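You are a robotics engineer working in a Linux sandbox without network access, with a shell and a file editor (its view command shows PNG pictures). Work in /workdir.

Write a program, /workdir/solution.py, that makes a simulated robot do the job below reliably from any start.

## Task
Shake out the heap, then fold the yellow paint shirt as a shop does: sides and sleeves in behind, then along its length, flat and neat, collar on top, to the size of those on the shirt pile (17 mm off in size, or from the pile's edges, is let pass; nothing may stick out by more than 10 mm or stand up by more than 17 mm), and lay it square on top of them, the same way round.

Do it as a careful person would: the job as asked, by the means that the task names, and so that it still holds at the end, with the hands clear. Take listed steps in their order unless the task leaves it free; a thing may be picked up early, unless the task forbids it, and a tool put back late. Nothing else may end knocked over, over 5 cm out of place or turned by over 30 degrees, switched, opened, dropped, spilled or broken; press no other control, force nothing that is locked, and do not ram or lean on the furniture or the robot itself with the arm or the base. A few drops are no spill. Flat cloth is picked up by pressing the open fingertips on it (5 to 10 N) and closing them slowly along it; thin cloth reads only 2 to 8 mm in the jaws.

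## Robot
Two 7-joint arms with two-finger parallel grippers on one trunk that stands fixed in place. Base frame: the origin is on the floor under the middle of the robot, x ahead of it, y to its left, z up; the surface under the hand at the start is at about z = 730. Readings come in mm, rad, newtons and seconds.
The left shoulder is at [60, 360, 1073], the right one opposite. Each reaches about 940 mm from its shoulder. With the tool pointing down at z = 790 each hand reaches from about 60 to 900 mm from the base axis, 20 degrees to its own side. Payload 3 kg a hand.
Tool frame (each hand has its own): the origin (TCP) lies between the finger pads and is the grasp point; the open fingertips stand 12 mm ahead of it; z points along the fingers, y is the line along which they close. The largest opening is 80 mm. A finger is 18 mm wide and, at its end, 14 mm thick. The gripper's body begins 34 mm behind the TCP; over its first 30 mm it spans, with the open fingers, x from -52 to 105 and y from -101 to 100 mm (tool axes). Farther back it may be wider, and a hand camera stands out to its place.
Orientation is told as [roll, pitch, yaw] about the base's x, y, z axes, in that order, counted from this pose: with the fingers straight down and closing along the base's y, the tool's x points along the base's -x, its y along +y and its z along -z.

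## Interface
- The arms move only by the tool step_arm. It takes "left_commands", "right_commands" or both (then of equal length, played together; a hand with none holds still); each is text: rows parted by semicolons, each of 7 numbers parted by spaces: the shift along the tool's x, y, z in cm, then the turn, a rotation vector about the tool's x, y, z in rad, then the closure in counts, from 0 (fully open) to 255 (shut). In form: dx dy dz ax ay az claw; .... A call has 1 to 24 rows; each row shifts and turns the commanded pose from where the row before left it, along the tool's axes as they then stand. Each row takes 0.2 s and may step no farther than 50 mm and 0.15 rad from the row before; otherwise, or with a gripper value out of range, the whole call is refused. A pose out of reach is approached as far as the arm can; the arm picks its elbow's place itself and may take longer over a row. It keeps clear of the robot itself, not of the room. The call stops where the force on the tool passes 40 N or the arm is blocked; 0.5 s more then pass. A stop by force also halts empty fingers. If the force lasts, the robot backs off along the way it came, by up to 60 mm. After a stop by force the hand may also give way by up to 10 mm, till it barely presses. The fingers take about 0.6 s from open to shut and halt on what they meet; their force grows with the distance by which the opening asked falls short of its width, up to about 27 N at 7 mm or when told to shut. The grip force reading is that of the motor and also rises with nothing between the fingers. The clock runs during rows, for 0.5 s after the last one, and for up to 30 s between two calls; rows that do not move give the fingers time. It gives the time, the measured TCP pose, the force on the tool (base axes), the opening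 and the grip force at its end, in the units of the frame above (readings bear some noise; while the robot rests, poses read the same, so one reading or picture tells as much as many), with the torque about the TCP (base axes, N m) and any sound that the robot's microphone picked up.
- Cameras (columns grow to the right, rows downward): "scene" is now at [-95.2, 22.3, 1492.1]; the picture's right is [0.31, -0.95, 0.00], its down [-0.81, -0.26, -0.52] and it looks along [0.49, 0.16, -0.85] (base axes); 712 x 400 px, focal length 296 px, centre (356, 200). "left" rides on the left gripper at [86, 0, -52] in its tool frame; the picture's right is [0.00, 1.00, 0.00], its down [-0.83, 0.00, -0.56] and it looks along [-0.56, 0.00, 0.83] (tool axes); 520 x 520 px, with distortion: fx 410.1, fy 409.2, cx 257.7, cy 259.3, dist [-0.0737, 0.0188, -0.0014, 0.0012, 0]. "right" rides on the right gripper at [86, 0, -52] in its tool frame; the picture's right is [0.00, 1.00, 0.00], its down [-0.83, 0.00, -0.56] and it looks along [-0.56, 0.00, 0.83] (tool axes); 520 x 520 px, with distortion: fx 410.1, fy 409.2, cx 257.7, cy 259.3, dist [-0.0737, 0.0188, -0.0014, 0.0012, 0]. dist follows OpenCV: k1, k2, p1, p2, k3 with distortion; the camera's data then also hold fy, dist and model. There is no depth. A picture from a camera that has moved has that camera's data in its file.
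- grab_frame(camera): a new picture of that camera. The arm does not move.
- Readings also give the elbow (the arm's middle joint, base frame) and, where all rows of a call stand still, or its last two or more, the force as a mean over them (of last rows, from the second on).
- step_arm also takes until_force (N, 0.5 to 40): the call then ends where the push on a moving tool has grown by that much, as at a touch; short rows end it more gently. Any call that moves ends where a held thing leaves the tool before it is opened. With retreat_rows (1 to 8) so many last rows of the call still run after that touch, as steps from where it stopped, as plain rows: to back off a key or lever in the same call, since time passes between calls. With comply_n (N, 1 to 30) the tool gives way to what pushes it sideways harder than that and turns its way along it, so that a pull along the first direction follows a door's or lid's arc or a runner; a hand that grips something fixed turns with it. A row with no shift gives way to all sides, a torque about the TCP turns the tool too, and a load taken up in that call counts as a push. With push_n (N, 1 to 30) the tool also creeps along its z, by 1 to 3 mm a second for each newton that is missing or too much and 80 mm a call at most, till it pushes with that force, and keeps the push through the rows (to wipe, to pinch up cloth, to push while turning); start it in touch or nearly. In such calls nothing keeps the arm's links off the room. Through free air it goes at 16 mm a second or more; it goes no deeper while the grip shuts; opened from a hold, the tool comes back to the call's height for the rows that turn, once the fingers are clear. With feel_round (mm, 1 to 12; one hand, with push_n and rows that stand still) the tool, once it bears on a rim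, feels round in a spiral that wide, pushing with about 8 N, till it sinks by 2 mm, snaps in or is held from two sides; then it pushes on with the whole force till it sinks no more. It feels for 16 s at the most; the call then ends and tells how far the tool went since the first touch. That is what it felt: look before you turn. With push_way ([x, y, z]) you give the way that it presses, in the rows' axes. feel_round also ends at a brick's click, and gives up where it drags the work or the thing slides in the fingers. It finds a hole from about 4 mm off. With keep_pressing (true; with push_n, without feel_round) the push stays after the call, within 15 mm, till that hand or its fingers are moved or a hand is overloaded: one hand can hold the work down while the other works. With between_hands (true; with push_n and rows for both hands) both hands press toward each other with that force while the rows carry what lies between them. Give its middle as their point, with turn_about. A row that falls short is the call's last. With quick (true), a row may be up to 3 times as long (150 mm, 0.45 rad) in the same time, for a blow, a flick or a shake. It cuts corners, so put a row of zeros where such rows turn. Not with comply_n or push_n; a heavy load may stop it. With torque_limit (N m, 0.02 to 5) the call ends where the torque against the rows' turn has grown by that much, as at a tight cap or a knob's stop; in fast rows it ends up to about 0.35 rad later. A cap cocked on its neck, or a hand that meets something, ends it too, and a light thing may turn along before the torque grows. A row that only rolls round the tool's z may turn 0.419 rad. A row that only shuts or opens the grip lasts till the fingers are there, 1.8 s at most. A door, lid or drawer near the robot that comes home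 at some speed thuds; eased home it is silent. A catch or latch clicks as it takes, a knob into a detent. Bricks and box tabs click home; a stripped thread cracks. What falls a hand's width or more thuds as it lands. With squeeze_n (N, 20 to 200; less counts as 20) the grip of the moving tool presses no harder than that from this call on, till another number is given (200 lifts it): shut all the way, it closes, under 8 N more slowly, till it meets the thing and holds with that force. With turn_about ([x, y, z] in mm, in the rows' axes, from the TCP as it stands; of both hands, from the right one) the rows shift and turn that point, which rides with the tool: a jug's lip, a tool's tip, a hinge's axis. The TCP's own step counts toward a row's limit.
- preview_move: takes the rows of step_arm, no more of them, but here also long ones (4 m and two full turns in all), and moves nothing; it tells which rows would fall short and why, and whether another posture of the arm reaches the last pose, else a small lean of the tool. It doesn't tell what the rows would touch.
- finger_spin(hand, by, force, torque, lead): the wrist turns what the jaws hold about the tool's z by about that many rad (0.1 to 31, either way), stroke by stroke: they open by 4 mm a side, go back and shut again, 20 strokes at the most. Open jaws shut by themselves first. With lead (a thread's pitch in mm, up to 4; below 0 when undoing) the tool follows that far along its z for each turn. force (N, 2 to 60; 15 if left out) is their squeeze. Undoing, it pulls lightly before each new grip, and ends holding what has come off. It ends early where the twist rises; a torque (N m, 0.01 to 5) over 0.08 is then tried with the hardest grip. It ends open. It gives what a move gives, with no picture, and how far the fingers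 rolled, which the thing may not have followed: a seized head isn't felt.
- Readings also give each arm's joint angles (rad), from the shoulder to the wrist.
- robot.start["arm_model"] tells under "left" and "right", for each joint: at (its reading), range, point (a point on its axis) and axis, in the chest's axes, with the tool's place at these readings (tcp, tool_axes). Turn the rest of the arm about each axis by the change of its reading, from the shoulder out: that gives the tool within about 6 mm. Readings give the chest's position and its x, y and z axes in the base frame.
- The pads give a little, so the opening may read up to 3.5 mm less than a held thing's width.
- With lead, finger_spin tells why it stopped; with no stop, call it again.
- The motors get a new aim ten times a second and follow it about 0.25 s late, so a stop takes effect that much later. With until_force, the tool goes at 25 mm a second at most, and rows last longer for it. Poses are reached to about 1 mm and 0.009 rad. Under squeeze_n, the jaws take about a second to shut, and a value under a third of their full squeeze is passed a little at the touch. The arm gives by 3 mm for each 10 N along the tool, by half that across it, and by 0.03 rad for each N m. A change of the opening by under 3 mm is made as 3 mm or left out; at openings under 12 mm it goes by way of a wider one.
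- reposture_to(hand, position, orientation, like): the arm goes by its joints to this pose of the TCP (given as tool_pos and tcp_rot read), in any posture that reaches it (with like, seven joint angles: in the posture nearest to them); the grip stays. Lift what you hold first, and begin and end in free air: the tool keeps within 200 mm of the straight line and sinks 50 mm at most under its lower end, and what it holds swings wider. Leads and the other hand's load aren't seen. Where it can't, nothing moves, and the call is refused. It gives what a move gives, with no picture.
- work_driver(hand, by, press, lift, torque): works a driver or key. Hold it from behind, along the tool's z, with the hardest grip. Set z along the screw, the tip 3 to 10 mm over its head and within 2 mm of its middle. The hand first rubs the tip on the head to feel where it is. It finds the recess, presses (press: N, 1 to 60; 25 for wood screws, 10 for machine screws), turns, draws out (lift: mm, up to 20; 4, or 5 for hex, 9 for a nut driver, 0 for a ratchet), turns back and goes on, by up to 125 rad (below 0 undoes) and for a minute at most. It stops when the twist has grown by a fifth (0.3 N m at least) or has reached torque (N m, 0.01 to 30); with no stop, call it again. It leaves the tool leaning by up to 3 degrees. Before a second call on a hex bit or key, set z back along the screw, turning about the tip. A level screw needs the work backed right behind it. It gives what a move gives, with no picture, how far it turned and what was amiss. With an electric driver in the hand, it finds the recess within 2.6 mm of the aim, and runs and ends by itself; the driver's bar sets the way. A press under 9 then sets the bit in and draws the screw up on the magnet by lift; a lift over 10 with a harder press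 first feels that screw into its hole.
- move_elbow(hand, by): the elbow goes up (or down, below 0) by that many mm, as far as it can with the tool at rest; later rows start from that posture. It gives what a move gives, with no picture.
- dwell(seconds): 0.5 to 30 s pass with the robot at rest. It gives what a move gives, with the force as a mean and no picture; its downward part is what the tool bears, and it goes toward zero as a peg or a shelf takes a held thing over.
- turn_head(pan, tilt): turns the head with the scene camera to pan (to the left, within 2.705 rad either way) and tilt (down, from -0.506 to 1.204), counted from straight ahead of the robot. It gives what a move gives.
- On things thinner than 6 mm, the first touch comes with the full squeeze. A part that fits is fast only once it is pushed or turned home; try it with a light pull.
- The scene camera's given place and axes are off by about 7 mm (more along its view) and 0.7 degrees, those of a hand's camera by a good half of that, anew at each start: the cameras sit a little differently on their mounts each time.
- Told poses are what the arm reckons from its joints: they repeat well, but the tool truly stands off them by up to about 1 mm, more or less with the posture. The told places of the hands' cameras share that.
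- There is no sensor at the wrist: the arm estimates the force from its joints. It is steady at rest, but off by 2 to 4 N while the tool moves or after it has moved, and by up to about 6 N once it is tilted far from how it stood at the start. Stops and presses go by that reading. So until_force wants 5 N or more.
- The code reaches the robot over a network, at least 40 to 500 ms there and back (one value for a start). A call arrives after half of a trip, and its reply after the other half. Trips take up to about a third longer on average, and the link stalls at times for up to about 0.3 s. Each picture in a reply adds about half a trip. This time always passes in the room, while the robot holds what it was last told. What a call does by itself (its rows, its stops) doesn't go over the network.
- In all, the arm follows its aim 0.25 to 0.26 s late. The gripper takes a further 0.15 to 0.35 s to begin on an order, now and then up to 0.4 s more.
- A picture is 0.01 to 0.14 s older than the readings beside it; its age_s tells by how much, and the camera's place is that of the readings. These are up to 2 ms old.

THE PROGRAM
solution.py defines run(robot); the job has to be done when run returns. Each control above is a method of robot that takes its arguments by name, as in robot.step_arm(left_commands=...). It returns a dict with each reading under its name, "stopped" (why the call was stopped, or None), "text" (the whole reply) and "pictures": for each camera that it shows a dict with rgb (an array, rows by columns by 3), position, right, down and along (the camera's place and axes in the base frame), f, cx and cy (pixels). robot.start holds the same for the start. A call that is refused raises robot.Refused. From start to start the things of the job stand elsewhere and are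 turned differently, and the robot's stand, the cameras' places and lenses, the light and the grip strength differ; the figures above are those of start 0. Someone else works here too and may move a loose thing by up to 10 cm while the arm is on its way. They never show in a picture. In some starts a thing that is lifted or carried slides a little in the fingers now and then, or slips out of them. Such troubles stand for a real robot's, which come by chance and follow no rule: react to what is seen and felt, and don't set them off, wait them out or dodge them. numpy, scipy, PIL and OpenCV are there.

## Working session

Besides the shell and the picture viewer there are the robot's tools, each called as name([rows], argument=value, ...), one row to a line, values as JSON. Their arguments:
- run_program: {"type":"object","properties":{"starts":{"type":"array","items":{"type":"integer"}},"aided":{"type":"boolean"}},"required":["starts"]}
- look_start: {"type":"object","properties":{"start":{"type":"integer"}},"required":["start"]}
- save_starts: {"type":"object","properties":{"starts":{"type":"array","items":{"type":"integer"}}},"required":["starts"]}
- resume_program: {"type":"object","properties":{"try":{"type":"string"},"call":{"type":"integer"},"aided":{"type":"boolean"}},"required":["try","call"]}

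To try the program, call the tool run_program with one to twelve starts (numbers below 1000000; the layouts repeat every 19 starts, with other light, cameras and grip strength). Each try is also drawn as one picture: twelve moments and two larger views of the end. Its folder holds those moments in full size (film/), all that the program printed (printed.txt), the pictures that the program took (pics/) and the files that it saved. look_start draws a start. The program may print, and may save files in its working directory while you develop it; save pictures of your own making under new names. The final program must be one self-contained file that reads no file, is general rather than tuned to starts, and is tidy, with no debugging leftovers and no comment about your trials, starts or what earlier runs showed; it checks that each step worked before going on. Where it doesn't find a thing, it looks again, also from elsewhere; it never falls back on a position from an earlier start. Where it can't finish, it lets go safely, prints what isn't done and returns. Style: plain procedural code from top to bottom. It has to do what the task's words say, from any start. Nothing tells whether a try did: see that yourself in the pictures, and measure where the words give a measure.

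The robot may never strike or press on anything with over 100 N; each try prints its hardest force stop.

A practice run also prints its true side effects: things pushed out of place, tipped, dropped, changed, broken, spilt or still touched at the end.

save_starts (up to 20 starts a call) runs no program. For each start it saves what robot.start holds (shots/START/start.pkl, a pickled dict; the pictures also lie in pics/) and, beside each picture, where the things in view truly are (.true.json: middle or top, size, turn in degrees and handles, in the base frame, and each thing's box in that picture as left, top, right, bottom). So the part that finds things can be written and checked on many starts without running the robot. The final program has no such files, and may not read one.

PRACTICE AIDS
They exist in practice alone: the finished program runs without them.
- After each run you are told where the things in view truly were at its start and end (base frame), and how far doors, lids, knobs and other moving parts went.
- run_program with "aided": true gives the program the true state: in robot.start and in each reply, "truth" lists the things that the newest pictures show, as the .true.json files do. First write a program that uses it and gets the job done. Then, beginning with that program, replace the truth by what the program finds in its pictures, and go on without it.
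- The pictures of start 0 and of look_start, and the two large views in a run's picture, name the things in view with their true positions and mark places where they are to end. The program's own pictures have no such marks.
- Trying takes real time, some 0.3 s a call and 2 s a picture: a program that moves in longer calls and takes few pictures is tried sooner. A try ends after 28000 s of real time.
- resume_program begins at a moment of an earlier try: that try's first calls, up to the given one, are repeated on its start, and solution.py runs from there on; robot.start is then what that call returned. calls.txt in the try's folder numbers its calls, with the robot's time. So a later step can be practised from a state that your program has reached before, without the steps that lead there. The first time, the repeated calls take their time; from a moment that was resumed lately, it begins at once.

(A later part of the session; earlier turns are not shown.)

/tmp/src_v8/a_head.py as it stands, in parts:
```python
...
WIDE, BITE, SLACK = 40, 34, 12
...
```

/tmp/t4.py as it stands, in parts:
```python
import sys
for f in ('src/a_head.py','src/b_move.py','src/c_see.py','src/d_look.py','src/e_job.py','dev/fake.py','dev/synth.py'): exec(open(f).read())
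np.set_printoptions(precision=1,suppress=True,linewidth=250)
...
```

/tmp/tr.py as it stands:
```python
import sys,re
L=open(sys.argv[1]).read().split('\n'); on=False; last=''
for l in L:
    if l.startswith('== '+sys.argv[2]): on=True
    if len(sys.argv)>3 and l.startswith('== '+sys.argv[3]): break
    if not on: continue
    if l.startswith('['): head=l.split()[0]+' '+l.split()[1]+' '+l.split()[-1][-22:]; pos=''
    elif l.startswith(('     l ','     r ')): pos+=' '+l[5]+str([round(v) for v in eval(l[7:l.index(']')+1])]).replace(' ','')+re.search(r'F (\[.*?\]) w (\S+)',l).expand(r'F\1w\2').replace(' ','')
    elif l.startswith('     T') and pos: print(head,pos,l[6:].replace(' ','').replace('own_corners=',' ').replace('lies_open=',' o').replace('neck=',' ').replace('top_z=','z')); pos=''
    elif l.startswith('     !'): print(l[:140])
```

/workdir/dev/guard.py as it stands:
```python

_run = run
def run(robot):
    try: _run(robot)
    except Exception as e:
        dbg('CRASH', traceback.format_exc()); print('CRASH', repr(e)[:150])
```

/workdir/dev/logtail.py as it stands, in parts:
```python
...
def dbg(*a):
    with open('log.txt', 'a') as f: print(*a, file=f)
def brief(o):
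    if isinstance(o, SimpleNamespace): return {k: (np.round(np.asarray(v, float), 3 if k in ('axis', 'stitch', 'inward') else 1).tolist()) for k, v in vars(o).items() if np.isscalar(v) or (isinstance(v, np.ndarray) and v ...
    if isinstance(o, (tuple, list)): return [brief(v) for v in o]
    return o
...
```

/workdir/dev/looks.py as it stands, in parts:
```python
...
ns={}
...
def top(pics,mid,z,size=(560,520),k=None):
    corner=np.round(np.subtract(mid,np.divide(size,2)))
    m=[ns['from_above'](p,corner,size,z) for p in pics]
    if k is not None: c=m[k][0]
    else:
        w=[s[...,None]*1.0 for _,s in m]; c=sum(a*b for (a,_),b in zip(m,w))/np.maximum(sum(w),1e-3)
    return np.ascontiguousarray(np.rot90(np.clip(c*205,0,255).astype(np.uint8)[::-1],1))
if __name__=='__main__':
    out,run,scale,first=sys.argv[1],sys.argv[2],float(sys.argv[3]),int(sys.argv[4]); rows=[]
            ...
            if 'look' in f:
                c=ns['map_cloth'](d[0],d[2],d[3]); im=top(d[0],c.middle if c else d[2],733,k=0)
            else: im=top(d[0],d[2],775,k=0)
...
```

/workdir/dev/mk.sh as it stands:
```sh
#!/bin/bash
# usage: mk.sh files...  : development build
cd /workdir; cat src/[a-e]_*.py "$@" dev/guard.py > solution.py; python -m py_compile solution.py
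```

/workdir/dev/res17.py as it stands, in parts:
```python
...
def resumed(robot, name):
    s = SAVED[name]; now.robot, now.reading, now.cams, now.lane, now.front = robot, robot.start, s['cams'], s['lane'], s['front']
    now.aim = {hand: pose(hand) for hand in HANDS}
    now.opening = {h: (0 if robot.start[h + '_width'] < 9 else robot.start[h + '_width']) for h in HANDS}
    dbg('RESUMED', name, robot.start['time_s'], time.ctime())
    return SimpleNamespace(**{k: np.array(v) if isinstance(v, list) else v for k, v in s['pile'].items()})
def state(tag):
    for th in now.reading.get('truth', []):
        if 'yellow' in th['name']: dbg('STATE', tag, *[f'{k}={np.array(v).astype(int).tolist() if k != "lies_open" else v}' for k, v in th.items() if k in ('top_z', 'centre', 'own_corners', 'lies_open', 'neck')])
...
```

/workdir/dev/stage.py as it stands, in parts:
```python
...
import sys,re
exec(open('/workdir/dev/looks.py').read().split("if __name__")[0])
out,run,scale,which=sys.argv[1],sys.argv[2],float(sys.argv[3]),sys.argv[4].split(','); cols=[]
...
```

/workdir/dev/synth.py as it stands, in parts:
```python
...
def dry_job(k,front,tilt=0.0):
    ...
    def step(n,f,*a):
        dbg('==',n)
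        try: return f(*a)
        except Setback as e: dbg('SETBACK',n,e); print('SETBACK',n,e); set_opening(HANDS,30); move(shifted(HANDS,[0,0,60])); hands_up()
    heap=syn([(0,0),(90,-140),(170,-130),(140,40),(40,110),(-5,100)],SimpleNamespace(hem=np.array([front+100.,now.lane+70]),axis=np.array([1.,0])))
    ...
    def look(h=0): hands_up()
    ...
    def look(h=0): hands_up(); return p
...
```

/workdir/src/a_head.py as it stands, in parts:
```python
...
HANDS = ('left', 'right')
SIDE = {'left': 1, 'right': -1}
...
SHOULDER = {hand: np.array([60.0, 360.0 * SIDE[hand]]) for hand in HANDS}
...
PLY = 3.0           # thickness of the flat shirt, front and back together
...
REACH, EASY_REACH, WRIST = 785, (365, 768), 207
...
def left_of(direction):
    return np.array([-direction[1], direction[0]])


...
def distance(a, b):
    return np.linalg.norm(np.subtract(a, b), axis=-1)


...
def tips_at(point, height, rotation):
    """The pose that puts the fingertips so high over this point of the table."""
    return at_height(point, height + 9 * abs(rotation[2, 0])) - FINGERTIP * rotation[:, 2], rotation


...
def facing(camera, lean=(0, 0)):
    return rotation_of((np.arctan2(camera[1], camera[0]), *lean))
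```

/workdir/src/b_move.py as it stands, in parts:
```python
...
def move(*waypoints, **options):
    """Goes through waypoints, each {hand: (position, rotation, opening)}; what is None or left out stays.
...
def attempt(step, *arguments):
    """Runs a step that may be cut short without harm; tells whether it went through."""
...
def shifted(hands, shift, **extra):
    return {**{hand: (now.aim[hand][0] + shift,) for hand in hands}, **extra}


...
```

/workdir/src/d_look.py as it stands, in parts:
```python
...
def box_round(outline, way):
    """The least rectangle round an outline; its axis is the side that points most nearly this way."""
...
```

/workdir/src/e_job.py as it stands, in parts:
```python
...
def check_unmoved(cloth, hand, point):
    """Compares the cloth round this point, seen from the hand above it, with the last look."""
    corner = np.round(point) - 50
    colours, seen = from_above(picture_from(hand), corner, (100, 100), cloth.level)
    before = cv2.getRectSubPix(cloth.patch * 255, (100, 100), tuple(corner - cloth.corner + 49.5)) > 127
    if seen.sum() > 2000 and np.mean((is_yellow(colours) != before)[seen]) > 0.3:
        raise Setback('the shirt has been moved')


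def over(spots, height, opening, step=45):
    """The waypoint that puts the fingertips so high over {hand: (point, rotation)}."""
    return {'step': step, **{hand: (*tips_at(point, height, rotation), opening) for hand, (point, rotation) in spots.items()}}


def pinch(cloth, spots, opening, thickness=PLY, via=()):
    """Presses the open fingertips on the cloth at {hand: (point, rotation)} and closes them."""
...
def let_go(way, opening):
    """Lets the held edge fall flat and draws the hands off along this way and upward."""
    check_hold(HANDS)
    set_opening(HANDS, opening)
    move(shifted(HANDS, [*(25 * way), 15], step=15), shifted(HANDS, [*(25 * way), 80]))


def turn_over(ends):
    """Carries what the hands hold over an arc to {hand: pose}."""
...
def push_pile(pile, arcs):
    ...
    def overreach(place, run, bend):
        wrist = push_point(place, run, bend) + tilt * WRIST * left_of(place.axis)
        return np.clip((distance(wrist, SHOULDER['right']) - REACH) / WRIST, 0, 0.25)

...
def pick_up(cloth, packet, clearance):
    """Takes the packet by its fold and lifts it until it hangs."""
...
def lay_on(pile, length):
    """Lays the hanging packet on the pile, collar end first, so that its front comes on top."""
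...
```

```bash
cd /workdir; d=$(ls -d runs/* | tail -1); python /tmp/tr.py $d/log.txt exp | cut -c1-230; grep "RESULT\|CRASH" $d/log.txt; cat > dev/last.py <<'E'
"""usage: last.py out dir... : top views of all looks in these run folders"""
import sys
exec(open('/workdir/dev/looks.py').read().split("if __name__")[0])
ims=[]
for d in sys.argv[2:]:
    for f in sorted(glob.glob(f'/workdir/runs/{d}/*_look.pkl')):
        D=pickle.load(open(f,'rb')); c=ns['map_cloth'](D[0],D[2],D[3]); size=(int(np.ptp(c.outline[:,0])//20*20+70),300)
        for k in (0,1):
            im=top(D[0],(c.outline.min(0)+c.outline.max(0))/2,D[3],size,k=k); cv2.putText(im,d[:3]+' '+f[-11:-9],(3,14),0,0.5,(255,0,0),1); ims.append(im)
H=max(i.shape[0] for i in ims); ims=[np.pad(i,((0,H-i.shape[0]),(0,0),(0,0))) for i in ims]
while len(ims)>6 and len(ims)%6: ims.append(ims[0]*0)
Image.fromarray(np.vstack([np.hstack(ims[i:i+6]) for i in range(0,len(ims),6)])).save(sys.argv[1])
E
python dev/last.py /tmp/s.png $(basename $d)
```

```text
[5] t=237.7 n>_run_code>pinch_lean  l[349,19,852]F[-0.5,-1.3,0.9]w47.7 r[348,-110,850]F[-0.5,0.0,-2.0]w48.0 z769 [[344,4,739],[346,-80,734],[464,-31,745],[457,-84,737]] o0.27 [354,-47,732]
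[6] t=240.2 n>_run_code>pinch_lean  l[350,19,751]F[-1.3,-0.5,7.3]w47.5 r[349,-108,751]F[-0.8,-1.7,7.6]w47.5 z768 [[343,4,738],[345,-79,733],[464,-31,745],[457,-84,737]] o0.27 [354,-47,732]
     ! stopped in row 3 (right hand): the force on the tool passed its limit at 40 N (the readings are from after the stop); the commanded p
[7] t=241.4 n>_run_code>pinch_lean  l[349,20,749]F[0.0,-1.2,1.1]w3.1 r[349,-108,750]F[-0.8,0.8,1.0]w3.6 z765 [[342,2,735],[341,-82,733],[460,-31,743],[454,-85,737]] o0.28 [353,-48,732]
CRASH Traceback (most recent call last):
```

View /tmp/s.png

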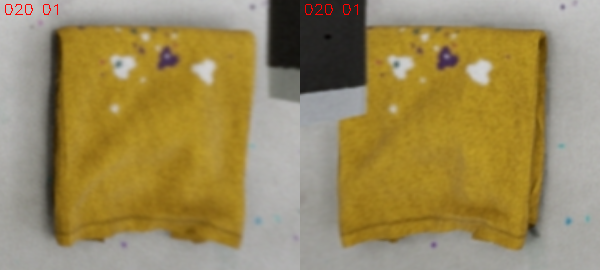

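```bash
cd /workdir && cat > dev/x6.py <<'E'
def report(tag, h=3):
    cloth = look(h * PLY); dbg('RESULT', tag, brief(box_round(cloth.outline, np.array([1., 0])))); state(tag); return cloth
def collar_over(cloth, strip, length, SPAN=146, BITE=34, OPEN=44, LEAN=0.4, LOSS=18, TILT=0.06, HEIGHT=40):
    axis = -strip.axis; across = left_of(axis); collar = strip.middle - axis * strip.length / 2
    spots, ends = {}, {}
    for hand, side in SIDE.items():
        line = collar + side * SPAN / 2 * across
        near = cloth.outline[np.abs((cloth.outline - line) @ across) < 6]
        held = np.min((near - line) @ axis) + BITE; dbg('held', held)
        spots[hand] = line + (held - OPEN / 2) * axis, facing(side * across, TILT * axis)
        end = line + (2 * length - held - OPEN / 2 - LOSS) * axis
        ends[hand] = tips_at(end, HEIGHT, facing(side * across, -LEAN * axis - side * 0.25 * across))
    pinch(cloth, spots, OPEN, thickness=1.5 * PLY)
    turn_over(ends)
    let_go(axis, 40)
def run(robot):
    pile = resumed(robot, '017_start41')
    cloth = look(2 * PLY); strip = box_round(cloth.outline, np.array([-1., 0]))
    dbg('== exp')
    collar_over(cloth, strip, 220)
    report('over')
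E
dev/mk.sh dev/logtail.py dev/res17.py dev/x6.py
```

```text
(no output)
```

resume_program(try="017_start41", call=108, aided=true)

```text
start 41: the program ran to its end; ended at 234 s after 18 calls; force stops 0; side effects: none; picture: runs/021_start41/film.png
truly, at the start (base frame, mm): yellow paint shirt middle [485.0, 9.0, 762.0], its own corners (two of the hem, then the upper outer ends) [[564.0, 13.0, 731.0], [492.0, 4.0, 731.0], [436.0, 107.0, 731.0], [540.0, -68.0, 731.0]], the middle of its top edge [401.0, 31.0, 735.0], 20% lying open; laundry tray middle [727.0, 397.0, 755.0], turned 5.0 degrees
truly, at the end (base frame, mm): yellow paint shirt middle [631.0, -54.0, 744.0], its own corners (two of the hem, then the upper outer ends) [[748.0, -26.0, 746.0], [743.0, -85.0, 747.0], [623.0, -45.0, 740.0], [641.0, -82.0, 750.0]], the middle of its top edge [725.0, -53.0, 738.0], 29% lying open
```

```bash
cd /workdir && cat > dev/rep.sh <<'E'
cd /workdir; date; d=$(ls -d runs/* | tail -1); python /tmp/tr.py $d/log.txt exp | grep -v "unwind\|hands_up" | cut -c1-230; grep "RESULT\|CRASH\|held" $d/log.txt; python dev/last.py /tmp/s.png $(basename $d)
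E
bash dev/rep.sh
```

```text
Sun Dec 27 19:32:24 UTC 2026
[5] t=214.2 code>collar_over>pinch  l[361,32,852]F[0.0,-0.7,-0.1]w44.0 r[346,-114,851]F[-0.6,-1.5,0.0]w44.2 z771 [[762,-26,746],[757,-84,751],[454,-31,750],[444,-79,738]] o0.54 [341,-41,732]
[8] t=217.0 lar_over>pinch>attempt  l[363,32,745]F[-1.6,0.4,7.5]w43.5 r[348,-113,744]F[-1.5,-0.5,6.3]w44.2 z771 [[762,-26,746],[757,-84,751],[453,-30,749],[444,-80,738]] o0.54 [341,-41,732]
[9] t=217.9 code>collar_over>pinch  l[363,32,745]F[-1.2,1.0,8.3]w43.8 r[348,-113,744]F[-1.8,-2.6,13.8]w44.2 z771 [[762,-26,746],[757,-84,751],[453,-30,749],[444,-80,738]] o0.54 [341,-41,732]
[10] t=219.8 ch>attempt>set_opening  l[364,32,746]F[-0.8,2.0,11.2]w3.8 r[349,-112,745]F[1.4,0.2,12.4]w3.9 z771 [[748,-26,746],[743,-85,751],[436,-28,748],[426,-79,738]] o0.52 [345,-38,751]
[11] t=223.5 >collar_over>turn_over  l[686,24,782]F[1.7,0.6,-1.0]w3.6 r[688,-128,782]F[0.2,0.8,1.1]w3.6 z800 [[748,-26,747],[742,-86,752],[623,-45,740],[641,-82,747]] o0.29 [687,-51,792]
[12] t=225.0 ver>let_go>set_opening  l[686,24,782]F[2.4,0.1,-0.8]w39.6 r[688,-128,782]F[0.2,0.5,0.3]w39.6 z790 [[748,-26,747],[742,-86,752],[623,-45,739],[641,-82,749]] o0.29 [721,-53,762]
[13] t=226.6 ode>collar_over>let_go  l[710,23,862]F[2.8,-0.1,-1.3]w39.6 r[713,-129,863]F[-1.7,-0.6,0.1]w39.6 z778 [[748,-26,746],[743,-85,747],[623,-45,740],[641,-82,750]] o0.29 [725,-53,738]
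held 51.82929011282589
held 43.12888854904605
RESULT over {'middle': [643.0, -52.1], 'axis': [0.999, -0.045], 'length': 219.2, 'width': 194.8}
```

View /tmp/s.png

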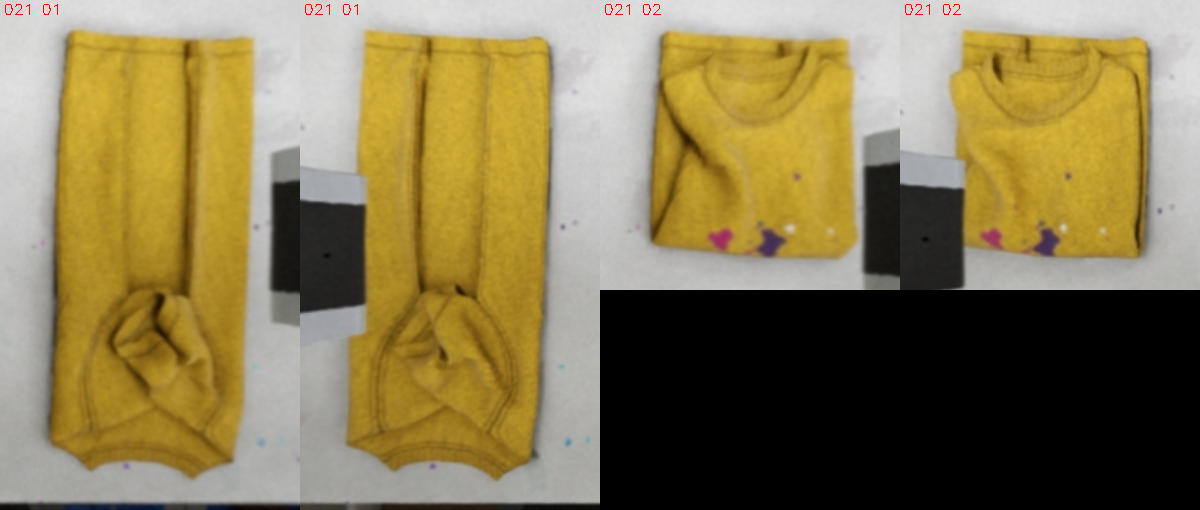

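```bash
cd /workdir && cat > dev/hmap.py <<'E'
"""usage: hmap.py out base pkl... : stereo height maps"""
import sys
exec(open('/workdir/dev/looks.py').read().split("if __name__")[0])
def hmap(pics,mid,z0,size=(300,260),top=62,win=6):
    corner=np.round(np.subtract(mid,np.divide(size,2))); hs=np.arange(-4,top,1.0); S=[]
    for h in hs:
        d=[]
        for p in pics:
            s=np.log(ns['from_above'](p,corner,size,z0+h)[0].sum(2)+0.05); s=s-cv2.GaussianBlur(s,(0,0),2.5); d.append(s/np.sqrt(cv2.GaussianBlur(s*s,(0,0),3)+1e-6))
        S.append(cv2.GaussianBlur(d[0]*d[1],(0,0),win))
    S=np.array(S); return hs[S.argmax(0)],S.max(0)
if __name__=='__main__':
    cols=[]
    for f in sys.argv[3:]:
        D=pickle.load(open(f,'rb')); z0=730+float(sys.argv[2]); c=ns['map_cloth'](D[0],D[2],z0+15); mid=(c.outline.min(0)+c.outline.max(0))/2; size=(int(np.ptp(c.outline[:,0])//20*20+60),260)
        H,Q=hmap(D[0],mid,z0,size); im=top(D[0],mid,z0+20,size,k=1)
        H,Q=[np.rot90(a[::-1],1) for a in (H,Q)]; m=ns['is_yellow'](im/205.)&(Q>0.25)
        v=cv2.applyColorMap(np.clip(H*5,0,255).astype(np.uint8),cv2.COLORMAP_TURBO)[...,::-1].copy(); v[~m]=0
        for r in range(20,H.shape[0],35):
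            for q in range(25,260,35):
                if m[r,q]: cv2.putText(v,f'{H[r,q]:.0f}',(q-9,r+4),0,0.4,(0,0,0),1)
        print(f[-30:],'pct 10/50/90/99',np.percentile(H[m],[10,50,90,99]),'q',round(float(np.median(Q[m])),2),[t.get('top_z') for t in D[1] or [] if 'yellow' in t['name']])
        cols.append(np.vstack([im,v]))
    Hh=max(c.shape[0] for c in cols)
    Image.fromarray(np.hstack([np.pad(c,((0,Hh-c.shape[0]),(0,0),(0,0))) for c in cols])).save(sys.argv[1])
E
ls runs/017_start41/*.pkl | tail -4; f=""; for s in 38 39 41 42 46 50; do f="$f $(ls runs/017_start$s/*_look.pkl | tail -1)"; done; python dev/hmap.py /tmp/s.png 36 $f
```

```text
runs/017_start41/11_pile.pkl
runs/017_start41/12_pile.pkl
runs/017_start41/13_pile.pkl
runs/017_start41/14_look.pkl
runs/017_start38/14_look.pkl pct 10/50/90/99 [23. 28. 34. 37.] q 0.62 [803.0]
runs/017_start39/13_look.pkl pct 10/50/90/99 [18. 29. 33. 36.] q 0.61 [803.0]
runs/017_start41/14_look.pkl pct 10/50/90/99 [19. 30. 35. 39.] q 0.63 [805.0]
runs/017_start42/13_look.pkl pct 10/50/90/99 [16. 30. 37. 41.] q 0.55 [808.0]
runs/017_start46/13_look.pkl pct 10/50/90/99 [23. 29. 35. 37.] q 0.64 [803.0]
runs/017_start50/13_look.pkl pct 10/50/90/99 [17. 28. 35. 39.] q 0.6 [806.0]
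```

View /tmp/s.png

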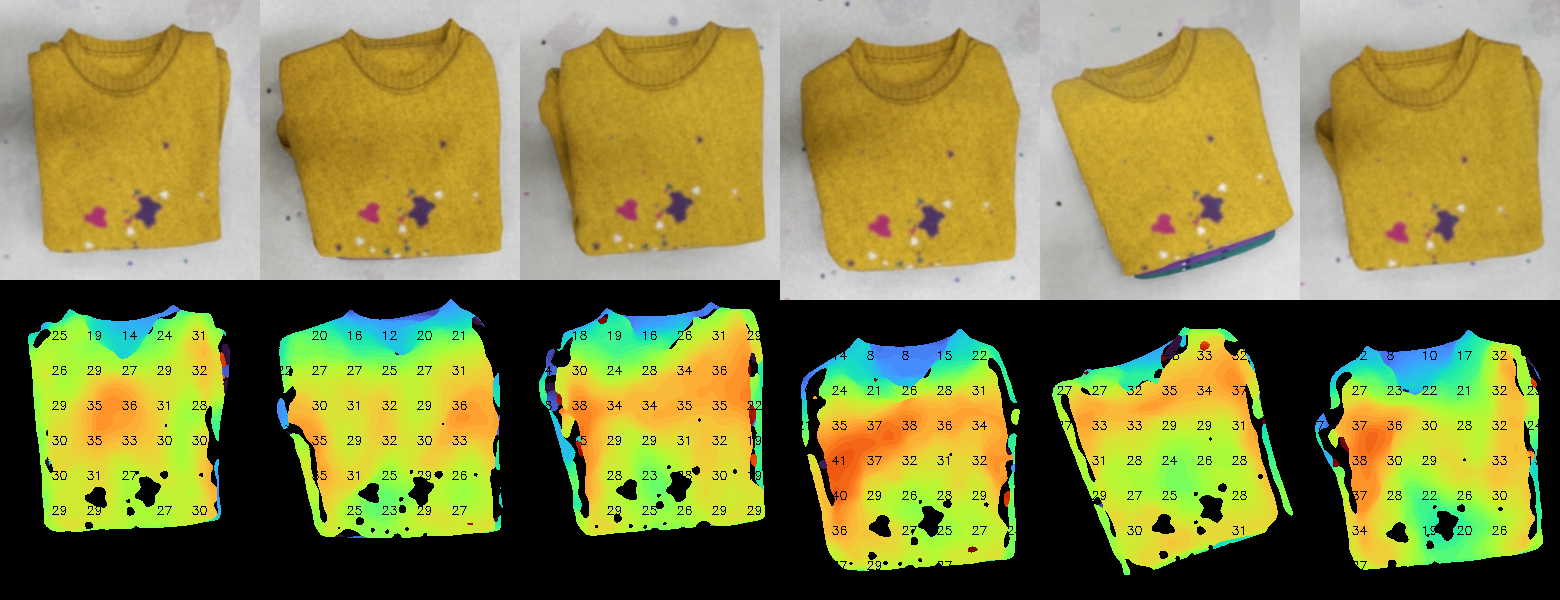

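```bash
cd /workdir && cat > dev/x7.py <<'E'
def report(tag, h=3):
    cloth = look(h * PLY); dbg('RESULT', tag, brief(box_round(cloth.outline, np.array([1., 0])))); state(tag); return cloth
def run(robot):
    pile = resumed(robot, '017_start41')
    cloth = look(3 * PLY); packet = box_round(cloth.outline, np.array([-1., 0])); axis = -packet.axis; across = left_of(axis)
    dbg('== exp')
    def both(along, off): return {h: (packet.middle + along * axis + s * off * across, facing(s * across)) for h, s in SIDE.items()}
    move(over(both(-70, 86), 100, 0))
    for along in (-80, -50, -20, 10, 40):
        attempt(move, over(both(along, 86), 45, 0, 25), over(both(along, 86), 14, 0, 16), over(both(along, 86), 1, 0, 5), over(both(along, 86), 1, 0, 5))
        attempt(move, over(both(along, 86), 45, 0, 25))
    move(shifted(HANDS, [0, 0, 80]))
    cloth = report('dabbed'); packet = box_round(cloth.outline, np.array([-1., 0]))
    pick_up(cloth, packet, 0); state('hang')
    lay_on(SimpleNamespace(middle=np.array([620., -50]), axis=np.array([1., 0]), length=221, width=181, height=-7), packet.length)
    report('laid')
E
dev/mk.sh dev/logtail.py dev/res17.py dev/x7.py
```

```text
(no output)
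```

resume_program(try="017_start41", call=122, aided=true)

```text
start 41: the program ran to its end; ended at 297 s after 36 calls; force stops 0; side effects: none; picture: runs/022_start41/film.png
truly, at the start (base frame, mm): yellow paint shirt middle [485.0, 9.0, 762.0], its own corners (two of the hem, then the upper outer ends) [[564.0, 13.0, 731.0], [492.0, 4.0, 731.0], [436.0, 107.0, 731.0], [540.0, -68.0, 731.0]], the middle of its top edge [401.0, 31.0, 735.0], 20% lying open; laundry tray middle [727.0, 397.0, 755.0], turned 5.0 degrees
truly, at the end (base frame, mm): yellow paint shirt middle [608.0, -52.0, 742.0], its own corners (two of the hem, then the upper outer ends) [[704.0, 48.0, 745.0], [711.0, -110.0, 735.0], [616.0, -29.0, 741.0], [635.0, -90.0, 742.0]], the middle of its top edge [726.0, -63.0, 732.0], 31% lying open
```

```bash
cd /workdir && bash dev/rep.sh; d=$(ls -d runs/* | tail -1); python dev/hmap.py /tmp/s.png 0 $d/*_look.pkl runs/021_start41/*_look.pkl
```

```text
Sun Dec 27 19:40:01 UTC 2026
[5] t=237.7 dule_as_main>_run_code  l[379,42,843]F[0.1,-0.3,0.3]w0.0 r[378,-133,841]F[-0.3,0.1,-1.0]w0.0 z769 [[344,4,739],[346,-80,734],[464,-31,745],[457,-84,737]] o0.27 [354,-47,732]
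[6] t=240.2 main>_run_code>attempt  l[371,42,749]F[-1.9,2.1,14.1]w0.0 r[369,-132,748]F[-2.8,-4.1,17.5]w0.0 z767 [[343,4,736],[345,-79,733],[463,-30,745],[457,-85,737]] o0.27 [354,-47,732]
[7] t=241.4 main>_run_code>attempt  l[370,42,787]F[0.2,-0.8,-0.7]w0.0 r[368,-132,786]F[-0.4,0.7,-1.1]w0.0 z767 [[343,4,736],[345,-79,733],[464,-30,745],[457,-85,737]] o0.28 [354,-47,732]
[8] t=243.7 main>_run_code>attempt  l[400,40,750]F[-0.8,2.6,15.3]w0.0 r[399,-132,749]F[-3.2,-1.1,17.9]w0.0 z765 [[342,3,736],[345,-79,733],[463,-30,744],[457,-85,737]] o0.28 [354,-48,732]
[9] t=244.8 main>_run_code>attempt  l[400,41,788]F[0.5,-1.2,-0.4]w0.0 r[398,-133,787]F[-0.4,-0.5,-2.0]w0.0 z766 [[342,3,736],[345,-79,733],[463,-30,744],[457,-85,737]] o0.28 [354,-48,732]
[10] t=247.1 main>_run_code>attempt  l[431,39,749]F[-2.3,1.0,15.0]w0.0 r[428,-133,749]F[-1.6,-3.2,15.9]w0.0 z763 [[342,4,736],[346,-80,733],[463,-31,744],[457,-85,737]] o0.28 [354,-48,732]
[11] t=248.2 main>_run_code>attempt  l[429,40,787]F[-0.2,0.0,-1.5]w0.0 r[428,-133,787]F[-0.1,0.1,-1.5]w0.0 z766 [[342,3,735],[345,-80,733],[463,-30,744],[457,-85,737]] o0.28 [354,-48,732]
[12] t=250.6 main>_run_code>attempt  l[461,39,750]F[-1.3,1.9,13.6]w0.0 r[458,-134,749]F[-2.0,-0.7,15.5]w0.0 z760 [[343,4,736],[345,-80,733],[463,-31,743],[457,-84,736]] o0.28 [354,-48,732]
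[13] t=251.8 main>_run_code>attempt  l[460,39,788]F[0.0,-0.9,0.2]w0.0 r[457,-134,787]F[-0.1,-0.5,-0.2]w0.0 z765 [[343,4,735],[345,-80,733],[463,-31,744],[457,-84,737]] o0.29 [354,-48,732]
[14] t=254.1 main>_run_code>attempt  l[491,38,750]F[-1.5,2.3,13.1]w0.0 r[488,-134,749]F[-3.0,-1.1,14.1]w0.0 z762 [[343,4,736],[345,-81,733],[463,-31,743],[457,-84,737]] o0.28 [354,-48,732]
[15] t=255.2 main>_run_code>attempt  l[489,38,787]F[-0.3,-0.1,-0.7]w0.0 r[488,-135,786]F[-0.6,-1.5,-1.0]w0.0 z765 [[343,4,735],[345,-80,733],[462,-31,743],[456,-84,737]] o0.29 [354,-48,732]
[16] t=256.5 dule_as_main>_run_code  l[490,39,868]F[-0.3,-0.1,0.5]w0.0 r[487,-135,867]F[-0.8,-1.4,-1.0]w0.0 z765 [[343,4,735],[345,-80,733],[462,-31,743],[456,-84,737]] o0.29 [354,-48,732]
[21] t=264.1 run_code>pick_up>pinch  l[548,21,854]F[1.1,-0.4,0.3]w47.7 r[545,-114,852]F[-1.0,-0.6,-0.4]w48.0 z765 [[343,4,735],[345,-80,733],[462,-31,743],[456,-84,737]] o0.29 [354,-48,732]
[24] t=266.7 pick_up>pinch>attempt  l[547,21,753]F[1.0,-0.3,3.3]w47.7 r[545,-114,751]F[-0.4,0.1,2.7]w47.9 z763 [[343,4,735],[345,-80,733],[463,-31,743],[457,-84,737]] o0.28 [354,-48,732]
[25] t=267.6 run_code>pick_up>pinch  l[548,21,752]F[0.1,0.4,6.3]w48.0 r[545,-114,750]F[-0.4,0.6,5.4]w48.0 z763 [[343,4,736],[345,-80,733],[463,-31,743],[457,-84,737]] o0.28 [354,-48,732]
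[26] t=269.8 ch>attempt>set_opening  l[548,20,753]F[1.8,-2.3,7.2]w7.1 r[544,-114,752]F[-2.5,0.1,9.0]w8.1 z763 [[359,9,735],[359,-83,735],[473,-31,741],[466,-85,737]] o0.26 [365,-48,732]
[27] t=273.1 main>_run_code>pick_up  l[399,23,970]F[-0.5,-0.7,1.0]w6.4 r[396,-112,969]F[-1.4,0.4,-1.5]w7.1 z977 [[386,39,766],[394,-101,761],[395,-32,859],[412,-86,858]] o0.08 [416,-62,755]
[28] t=276.9 _main>_run_code>lay_on  l[729,17,971]F[-0.6,-1.7,1.3]w6.3 r[730,-115,968]F[-1.4,-0.6,-3.0]w7.0 z978 [[730,32,766],[745,-106,762],[735,-36,859],[753,-89,856]] o0.08 [767,-64,758]
[29] t=282.0 _main>_run_code>lay_on  l[520,19,758]F[1.2,-1.9,2.6]w6.3 r[522,-116,756]F[-0.3,0.3,-0.9]w7.0 z766 [[703,48,746],[711,-110,735],[616,-29,741],[634,-90,742]] o0.29 [725,-61,732]
[30] t=287.8 ode>lay_on>set_opening  l[520,19,758]F[0.7,-1.7,1.6]w28.3 r[522,-116,756]F[-0.8,0.0,-1.5]w28.0 z762 [[704,48,745],[711,-110,735],[616,-29,741],[635,-90,742]] o0.3 [726,-63,732]
[31] t=290.9 _main>_run_code>lay_on  l[462,19,853]F[1.8,-0.4,-0.2]w28.3 r[463,-116,852]F[-1.7,-0.4,-0.8]w28.1 z762 [[704,48,745],[711,-110,735],[616,-29,741],[635,-90,742]] o0.31 [726,-63,732]
RESULT dabbed {'middle': [448.6, -46.7], 'axis': [1.0, -0.018], 'length': 214.1, 'width': 201.6}
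RESULT laid {'middle': [618.7, -45.4], 'axis': [1.0, 0.013], 'length': 233.6, 'width': 215.5}
runs/022_start41/01_look.pkl pct 10/50/90/99 [11. 27. 35. 58.] q 0.43 [769.0]
runs/022_start41/02_look.pkl pct 10/50/90/99 [11. 23. 32. 51.] q 0.46 [765.0]
runs/022_start41/03_look.pkl pct 10/50/90/99 [ 8. 24. 28. 56.] q 0.49 [762.0]
runs/021_start41/01_look.pkl pct 10/50/90/99 [ 4. 12. 31. 59.] q 0.46 [771.0]
runs/021_start41/02_look.pkl pct 10/50/90/99 [ 8. 27. 35. 56.] q 0.43 [778.0]
```

View /tmp/s.png

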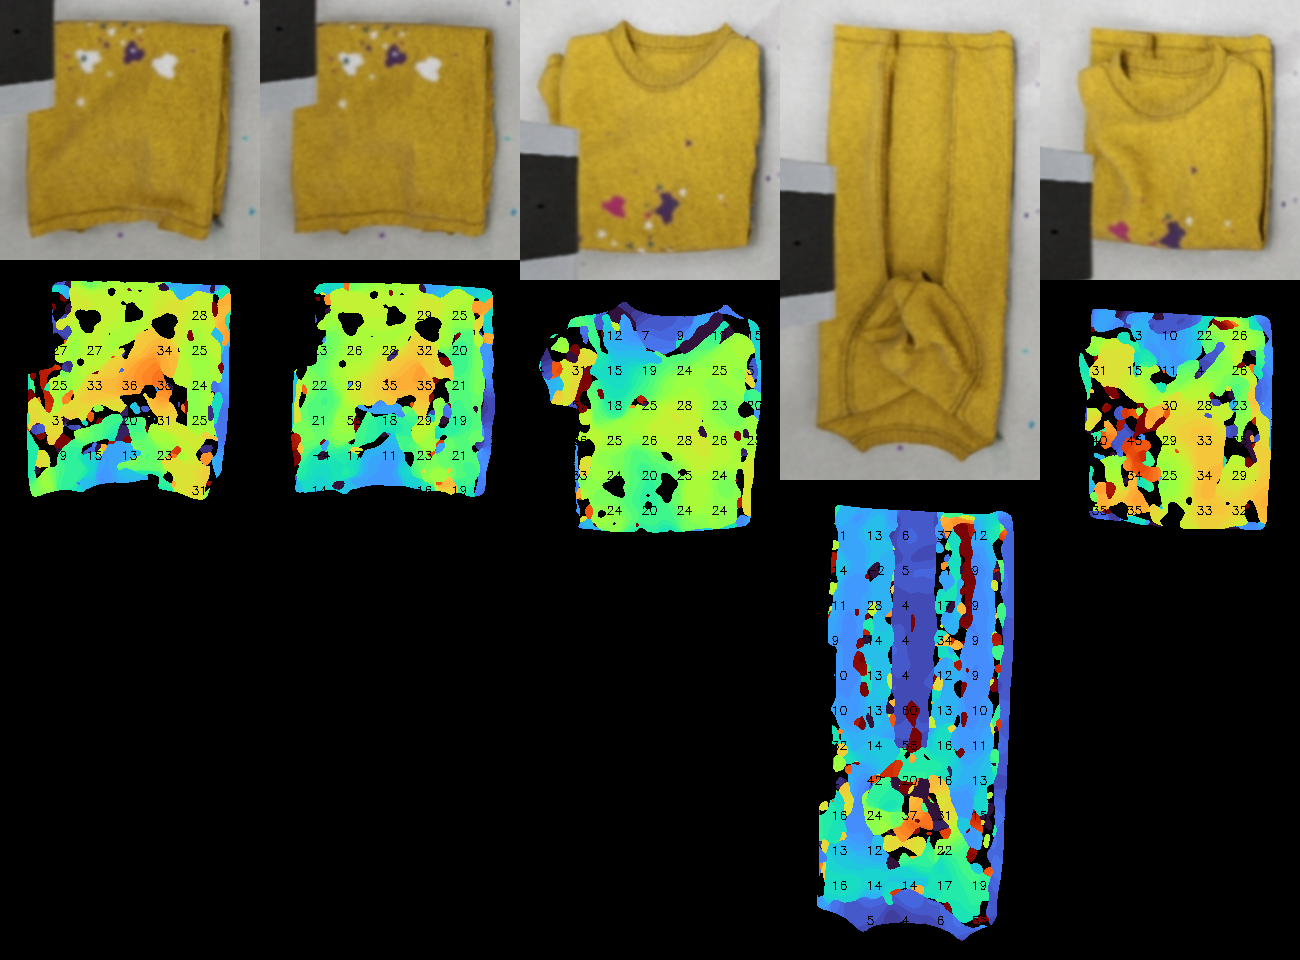

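```bash
cd /workdir && sed -i 's/set_opening(HANDS,30); move(shifted(HANDS,\[0,0,60\])); hands_up()/set_opening(HANDS,30); attempt(move,shifted(HANDS,[-20,0,60])); hands_up()/' dev/synth.py && (PAR=0 python dev/t4.py > /tmp/p0 2>&1 & PAR=1 python dev/t4.py > /tmp/p1 2>&1; wait); cat /tmp/p0 /tmp/p1 | cut -c1-250
```

```text
0 -50 t252  slv:G152  s1:G166  len:G126  pick:G148  lay:G147  [([666, -536], 8), ([608, -256], 1), [0.0, 0.0, 0.0, 0.0, 0.1], [(137, 14), (149, -21)], [-0.0, -0.0]]
2 -50 t256  slv:G152  s1:G166  len:G126  pick:G148  lay:G147  [([579, -509], -33), ([608, -256], 1), [0.0, 0.0, 0.0, 0.0, 0.1], [(160, 43), (100, -9)], [-0.0, 0.0]]
4 -50 t248  slv:G152  s1:G166  len:G126  pick:G148  lay:G147  [([647, -500], 13), ([607, -256], 1), [0.0, 0.0, 0.0, 0.0, 0.1], [(114, -1), (134, -15)], [-0.0, 0.0]]
SETBACK ret a move was out of reach
6 -50 t265  slv:G152  s1:G166  len:G126  pick:G148  lay:G147  ret:ERR259 M0.00 [([731, -506], 9), ([706, -104], 0), [0.0, 0.0, 0.0, 0.0, 0.0], [(202, -5), (201, -2)], [-25.0, 402.0]]
8 -50 t264  slv:G152  s1:G166  len:G126  fetch:G169  pick:G148  lay:G147  insp:G169  [([820, -499], 11), ([743, -84], 12), [0.1, 0.0, 0.0, 0.0, 1.0], [(22, -11), (400, 1)], [-0.0, 0.0]]
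10 -50 t248  slv:G152  s1:G166  len:G126  pick:G148  lay:G147  [([583, -479], 0), ([605, -255], 0), [0.0, 0.0, 0.0, 0.0, -0.0], [(113, -17), (112, 17)], [0.0, -0.0]]
12 -50 t264  slv:G152  s1:G166  len:G126  pick:G148  lay:G147  [([465, -575], -18), ([605, -255], 0), [0.0, 0.0, 0.0, 0.0, -0.0], [(166, -22), (189, 36)], [0.0, -0.0]]
14 -50 t250  slv:G152  s1:G166  len:G126  pick:G148  lay:G147  [([638, -514], 0), ([608, -256], 1), [0.0, 0.0, 0.0, 0.0, 0.1], [(131, 17), (129, -16)], [-0.0, 0.0]]
SETBACK ret a move was out of reach
16 -50 t268  slv:G152  s1:G166  len:G126  pick:G148  lay:G147  ret:ERR268 M0.00 [([740, -593], 8), ([706, -104], 0), [0.0, 0.0, 0.0, 0.0, 0.0], [(245, -3), (245, -3)], [-34.0, 489.0]]
18 -50 t250  slv:G152  s1:G166  len:G126  pick:G148  lay:G147  [([620, -492], 0), ([608, -256], 1), [0.0, 0.0, 0.0, 0.0, 0.1], [(119, 8), (118, -8)], [-0.0, 0.0]]
1 -30 t250  slv:G153  s1:G167  len:G126  pick:G148  lay:G147  [([656, -439], 31), ([607, -235], 0), [0.0, 0.0, 0.0, 0.0, 0.0], [(152, -30), (61, -12)], [-0.0, -0.0]]
3 -50 t259  slv:G152  s1:G166  len:G126  pick:G148  lay:G147  [([726, -529], 34), ([608, -256], 1), [0.0, 0.0, 0.0, 0.0, 0.1], [(124, -2), (179, -31)], [-0.0, -0.0]]
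5 -50 t253  slv:G152  s1:G166  len:G126  pick:G148  lay:G147  [([544, -453], -10), ([605, -254], 0), [0.0, 0.1, 0.0, 0.0, -0.0], [(98, -34), (112, 46)], [0.0, -0.0]]
SETBACK ret a move was out of reach
7 -50 t264  slv:G152  s1:G166  len:G126  pick:G148  lay:G147  ret:ERR249 M0.00 [([691, -539], -15), ([706, -104], 0), [0.0, 0.0, 0.0, 0.0, 0.0], [(223, 14), (214, -3)], [15.0, 435.0]]
9 -50 t262  slv:G152  s1:G166  len:G126  pick:G148  lay:G147  [([592, -507], 33), ([601, -252], 0), [0.0, 0.4, 0.0, 0.3, -0.0], [(148, -65), (116, 34)], [0.0, -0.0]]
11 -30 t245  slv:G153  s1:G168  len:G126  pick:G148  lay:G147  [([634, -423], 19), ([607, -251], 0), [0.0, 0.0, 0.0, 0.0, 0.0], [(108, -22), (67, -13)], [-0.0, -0.0]]
13 -50 t250  slv:G152  s1:G166  len:G126  pick:G148  lay:G147  [([663, -508], 20), ([607, -256], 1), [0.0, 0.0, 0.0, 0.0, 0.0], [(117, -7), (143, -18)], [-0.0, 0.0]]
SETBACK ret a move was out of reach
15 -50 t280  slv:G153  s1:G164  len:G126  fetch:G171  pick:G148  lay:G147  insp:G171  ret:ERR18  [([812, -539], -23), ([716, -86], 4), [0.0, 0.0, 0.1, 0.0, 0.3], [(383, 29), (104, -63)], [-96.0, 453.0]]
17 -50 t269  slv:G152  s1:G166  len:G126  pick:G148  lay:G147  [([507, -568], 25), ([605, -255], 0), [0.0, 0.0, 0.0, 0.0, -0.0], [(186, -68), (161, 52)], [0.0, -0.0]]
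```

```bash
cd /workdir && python dev/t4.py 6 -50 | sed -n '/== insp$/,/== insp2/p' | cut -c1-200
```

```text
== insp
   reposture left [-0.1 -0.3  0.3  2.3  0.1  1.2 -1.4]
233.8 gap411 | r [ 629 -169 1052] err0 ey-442..-409 ex198 m0.86 dq0.08 q[-0.9  0.3  1.4  2.1 -0.7  0.9 -0.8]
235.3 gap189 | r [ 625  -32 1070] err0 ey-387..-300 ex217 m1.08 dq0.24 q[-0.   0.6  1.   1.5 -1.   1.6 -0.5]
== ret
   reposture right [-1.4  0.4  1.9  2.  -0.6  1.5 -0.9]
   reposture left [-0.   0.   0.5  1.8 -0.2  1.4 -1. ]
236.2 gap296 | l [ 560  150 1150] err0 ey322..322 ex136 m1.19 dq0.00 q[-0.   0.   0.5  1.8 -0.2  1.4 -1. ] | r [ 560 -250 1150] err0 ey-455..-455 ex155 m0.95 dq0.00 q[-1.4  0.4  1.9  2.  -0.6  1.5 -0.
   reposture left [-0.1 -0.3  0.3  2.3  0.1  1.2 -1.4]
239.5 gap234 | r [704  26 774] err1 ey-419..-168 ex169 m0.22 dq0.38 q[ 0.5  1.5  0.7  0.4 -1.   1.6 -0.8]
240.6 gap312 | r [704  20 749] err1 ey-171..-169 ex321 m0.21 dq0.09 q[ 0.5  1.5  0.5  0.4 -0.9  1.5 -0.8]
246.1 gap311 | r [630 -54 735] err259 ey-163..-135 ex263 m0.00 dq0.19 q[ 0.6  1.7  0.3  0.1 -0.8  2.  -1.4]
251.6 gap340 | r [ 652 -110  732] err188 ey-193..-163 ex287 m0.00 dq0.04 q[ 0.6  1.7  0.1  0.1 -0.6  2.  -1.4]
256.1 gap371 | r [ 658 -164  740] err194 ey-213..-186 ex304 m0.00 dq0.02 q[ 0.5  1.7  0.1  0.1 -0.6  2.1 -1.5]
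258.0 gap407 | r [ 657 -151  738] err189 ey-212..-208 ex318 m0.00 dq0.01 q[ 0.5  1.7  0.1  0.1 -0.6  2.1 -1.5]
SETBACK ret a move was out of reach
SETBACK ret a move was out of reach
258.9 gap407 | l [ 500  260 1130] err0 ey334..334 ex30 m0.77 dq0.00 q[-0.1 -0.3  0.3  2.3  0.1  1.2 -1.4] | r [ 657 -151  738] err0 ey-208..-208 ex318 m0.00 dq0.00 q[ 0.5  1.7  0.1  0.1 -0.6  2.1 -1.5
260.0 gap418 | l [ 480  260 1190] err0 ey334..334 ex5 m0.81 dq0.08 q[-0.1 -0.4  0.3  2.2  0.1  1.4 -1.4] | r [ 614 -155  768] err90 ey-202..-198 ex312 m0.00 dq0.12 q[ 0.6  1.7  0.1  0.1 -0.7  2.3 -1.6
   reposture right [-1.4  0.4  1.9  2.  -0.6  1.5 -0.9]
   reposture left [-0.   0.   0.5  1.8 -0.2  1.4 -1. ]
260.9 gap296 | l [ 560  150 1150] err0 ey322..322 ex136 m1.19 dq0.00 q[-0.   0.   0.5  1.8 -0.2  1.4 -1. ] | r [ 560 -250 1150] err0 ey-455..-455 ex155 m0.95 dq0.00 q[-1.4  0.4  1.9  2.  -0.6  1.5 -0.
== insp2
```

```bash
cd /workdir && python - <<'E'
s=open('src/e_job.py').read()
s=s.replace("return np.clip((distance(wrist, SHOULDER['right']) - REACH) / WRIST, 0, 0.25)","return np.clip((distance(wrist, SHOULDER['right']) - REACH + 55 * tilt) / (0.8 * WRIST), 0, 0.25)")
open('src/e_job.py','w').write(s)
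E
for k in 6 15; do python dev/t4.py $k -50 | sed -n '/== ret$/,/== insp2/p' | grep -v "repos\| l " | cut -c1-200 & done; wait
```

```text
== ret
239.5 gap217 | r [702  26 779] err0 ey-422..-218 ex167 m0.43 dq0.28 q[ 0.3  1.3  0.7  1.  -1.2  1.4 -0.5]
240.6 gap303 | r [702  20 754] err0 ey-219..-219 ex354 m0.40 dq0.02 q[ 0.3  1.3  0.7  0.9 -1.2  1.4 -0.5]
246.1 gap318 | r [ 703 -152  749] err0 ey-342..-226 ex357 m0.41 dq0.04 q[-0.1  1.1  0.7  1.4 -1.2  1.3 -0.6]
248.0 gap440 | r [ 704 -195  749] err0 ey-369..-347 ex374 m0.59 dq0.02 q[-0.2  1.1  0.7  1.5 -1.2  1.2 -0.6]
248.9 gap456 | r [ 703 -181  749] err0 ey-361..-361 ex375 m0.62 dq0.03 q[-0.2  1.1  0.7  1.5 -1.2  1.3 -0.6]
249.8 gap455 | r [ 701 -181  749] err0 ey-362..-362 ex375 m0.62 dq0.01 q[-0.2  1.1  0.7  1.5 -1.2  1.3 -0.6]
255.3 gap461 | r [ 707 -355  749] err0 ey-453..-366 ex348 m0.63 dq0.01 q[-0.5  1.   0.7  1.7 -1.3  1.  -0.8]
257.2 gap606 | r [ 711 -398  749] err0 ey-471..-456 ex341 m0.75 dq0.01 q[-0.5  1.   0.7  1.7 -1.3  1.  -0.9]
258.1 gap625 | r [ 708 -384  749] err0 ey-466..-466 ex343 m0.75 dq0.02 q[-0.5  1.   0.7  1.7 -1.3  1.  -0.9]
259.4 gap575 | r [ 707 -376  879] err0 ey-466..-460 ex301 m0.84 dq0.08 q[-0.6  0.7  0.8  1.8 -1.1  1.1 -1. ]
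== insp2
== ret
248.2 gap202 | r [691  42 779] err0 ey-423..-212 ex167 m0.43 dq0.28 q[ 0.3  1.3  0.7  1.  -1.2  1.4 -0.6]
249.3 gap293 | r [691  36 754] err0 ey-214..-213 ex351 m0.40 dq0.02 q[ 0.3  1.3  0.7  1.  -1.2  1.4 -0.6]
254.8 gap308 | r [ 695 -143  749] err0 ey-356..-220 ex354 m0.42 dq0.05 q[-0.2  1.1  0.7  1.6 -1.3  1.1 -0.8]
257.5 gap429 | r [ 715 -216  749] err0 ey-400..-361 ex365 m0.66 dq0.02 q[-0.3  1.   0.7  1.7 -1.4  1.  -1. ]
258.4 gap476 | r [ 708 -204  749] err0 ey-396..-396 ex364 m0.71 dq0.02 q[-0.3  1.   0.7  1.7 -1.4  1.  -1. ]
259.7 gap466 | r [ 741 -182  749] err0 ey-389..-374 ex368 m0.62 dq0.06 q[-0.2  1.1  0.7  1.5 -1.4  1.  -1.1]
265.2 gap471 | r [ 834 -287  752] err0 ey-379..-359 ex375 m0.42 dq0.03 q[-0.2  1.3  0.7  1.  -1.3  1.1 -1. ]
270.7 gap579 | r [ 875 -418  757] err4 ey-386..-348 ex380 m0.18 dq0.32 q[-0.   1.5  0.2  0.5 -0.8  1.2 -1. ]
272.4 gap585 | r [ 876 -447  757] err12 ey-353..-350 ex382 m0.22 dq0.33 q[ 0.1  1.5 -0.5  0.5 -0.   1.1 -1.1]
273.3 gap580 | r [ 865 -433  759] err18 ey-348..-348 ex382 m0.22 dq0.02 q[ 0.2  1.5 -0.5  0.5 -0.   1.1 -1. ]
SETBACK ret a move was out of reach
SETBACK ret a move was out of reach
== insp2
```

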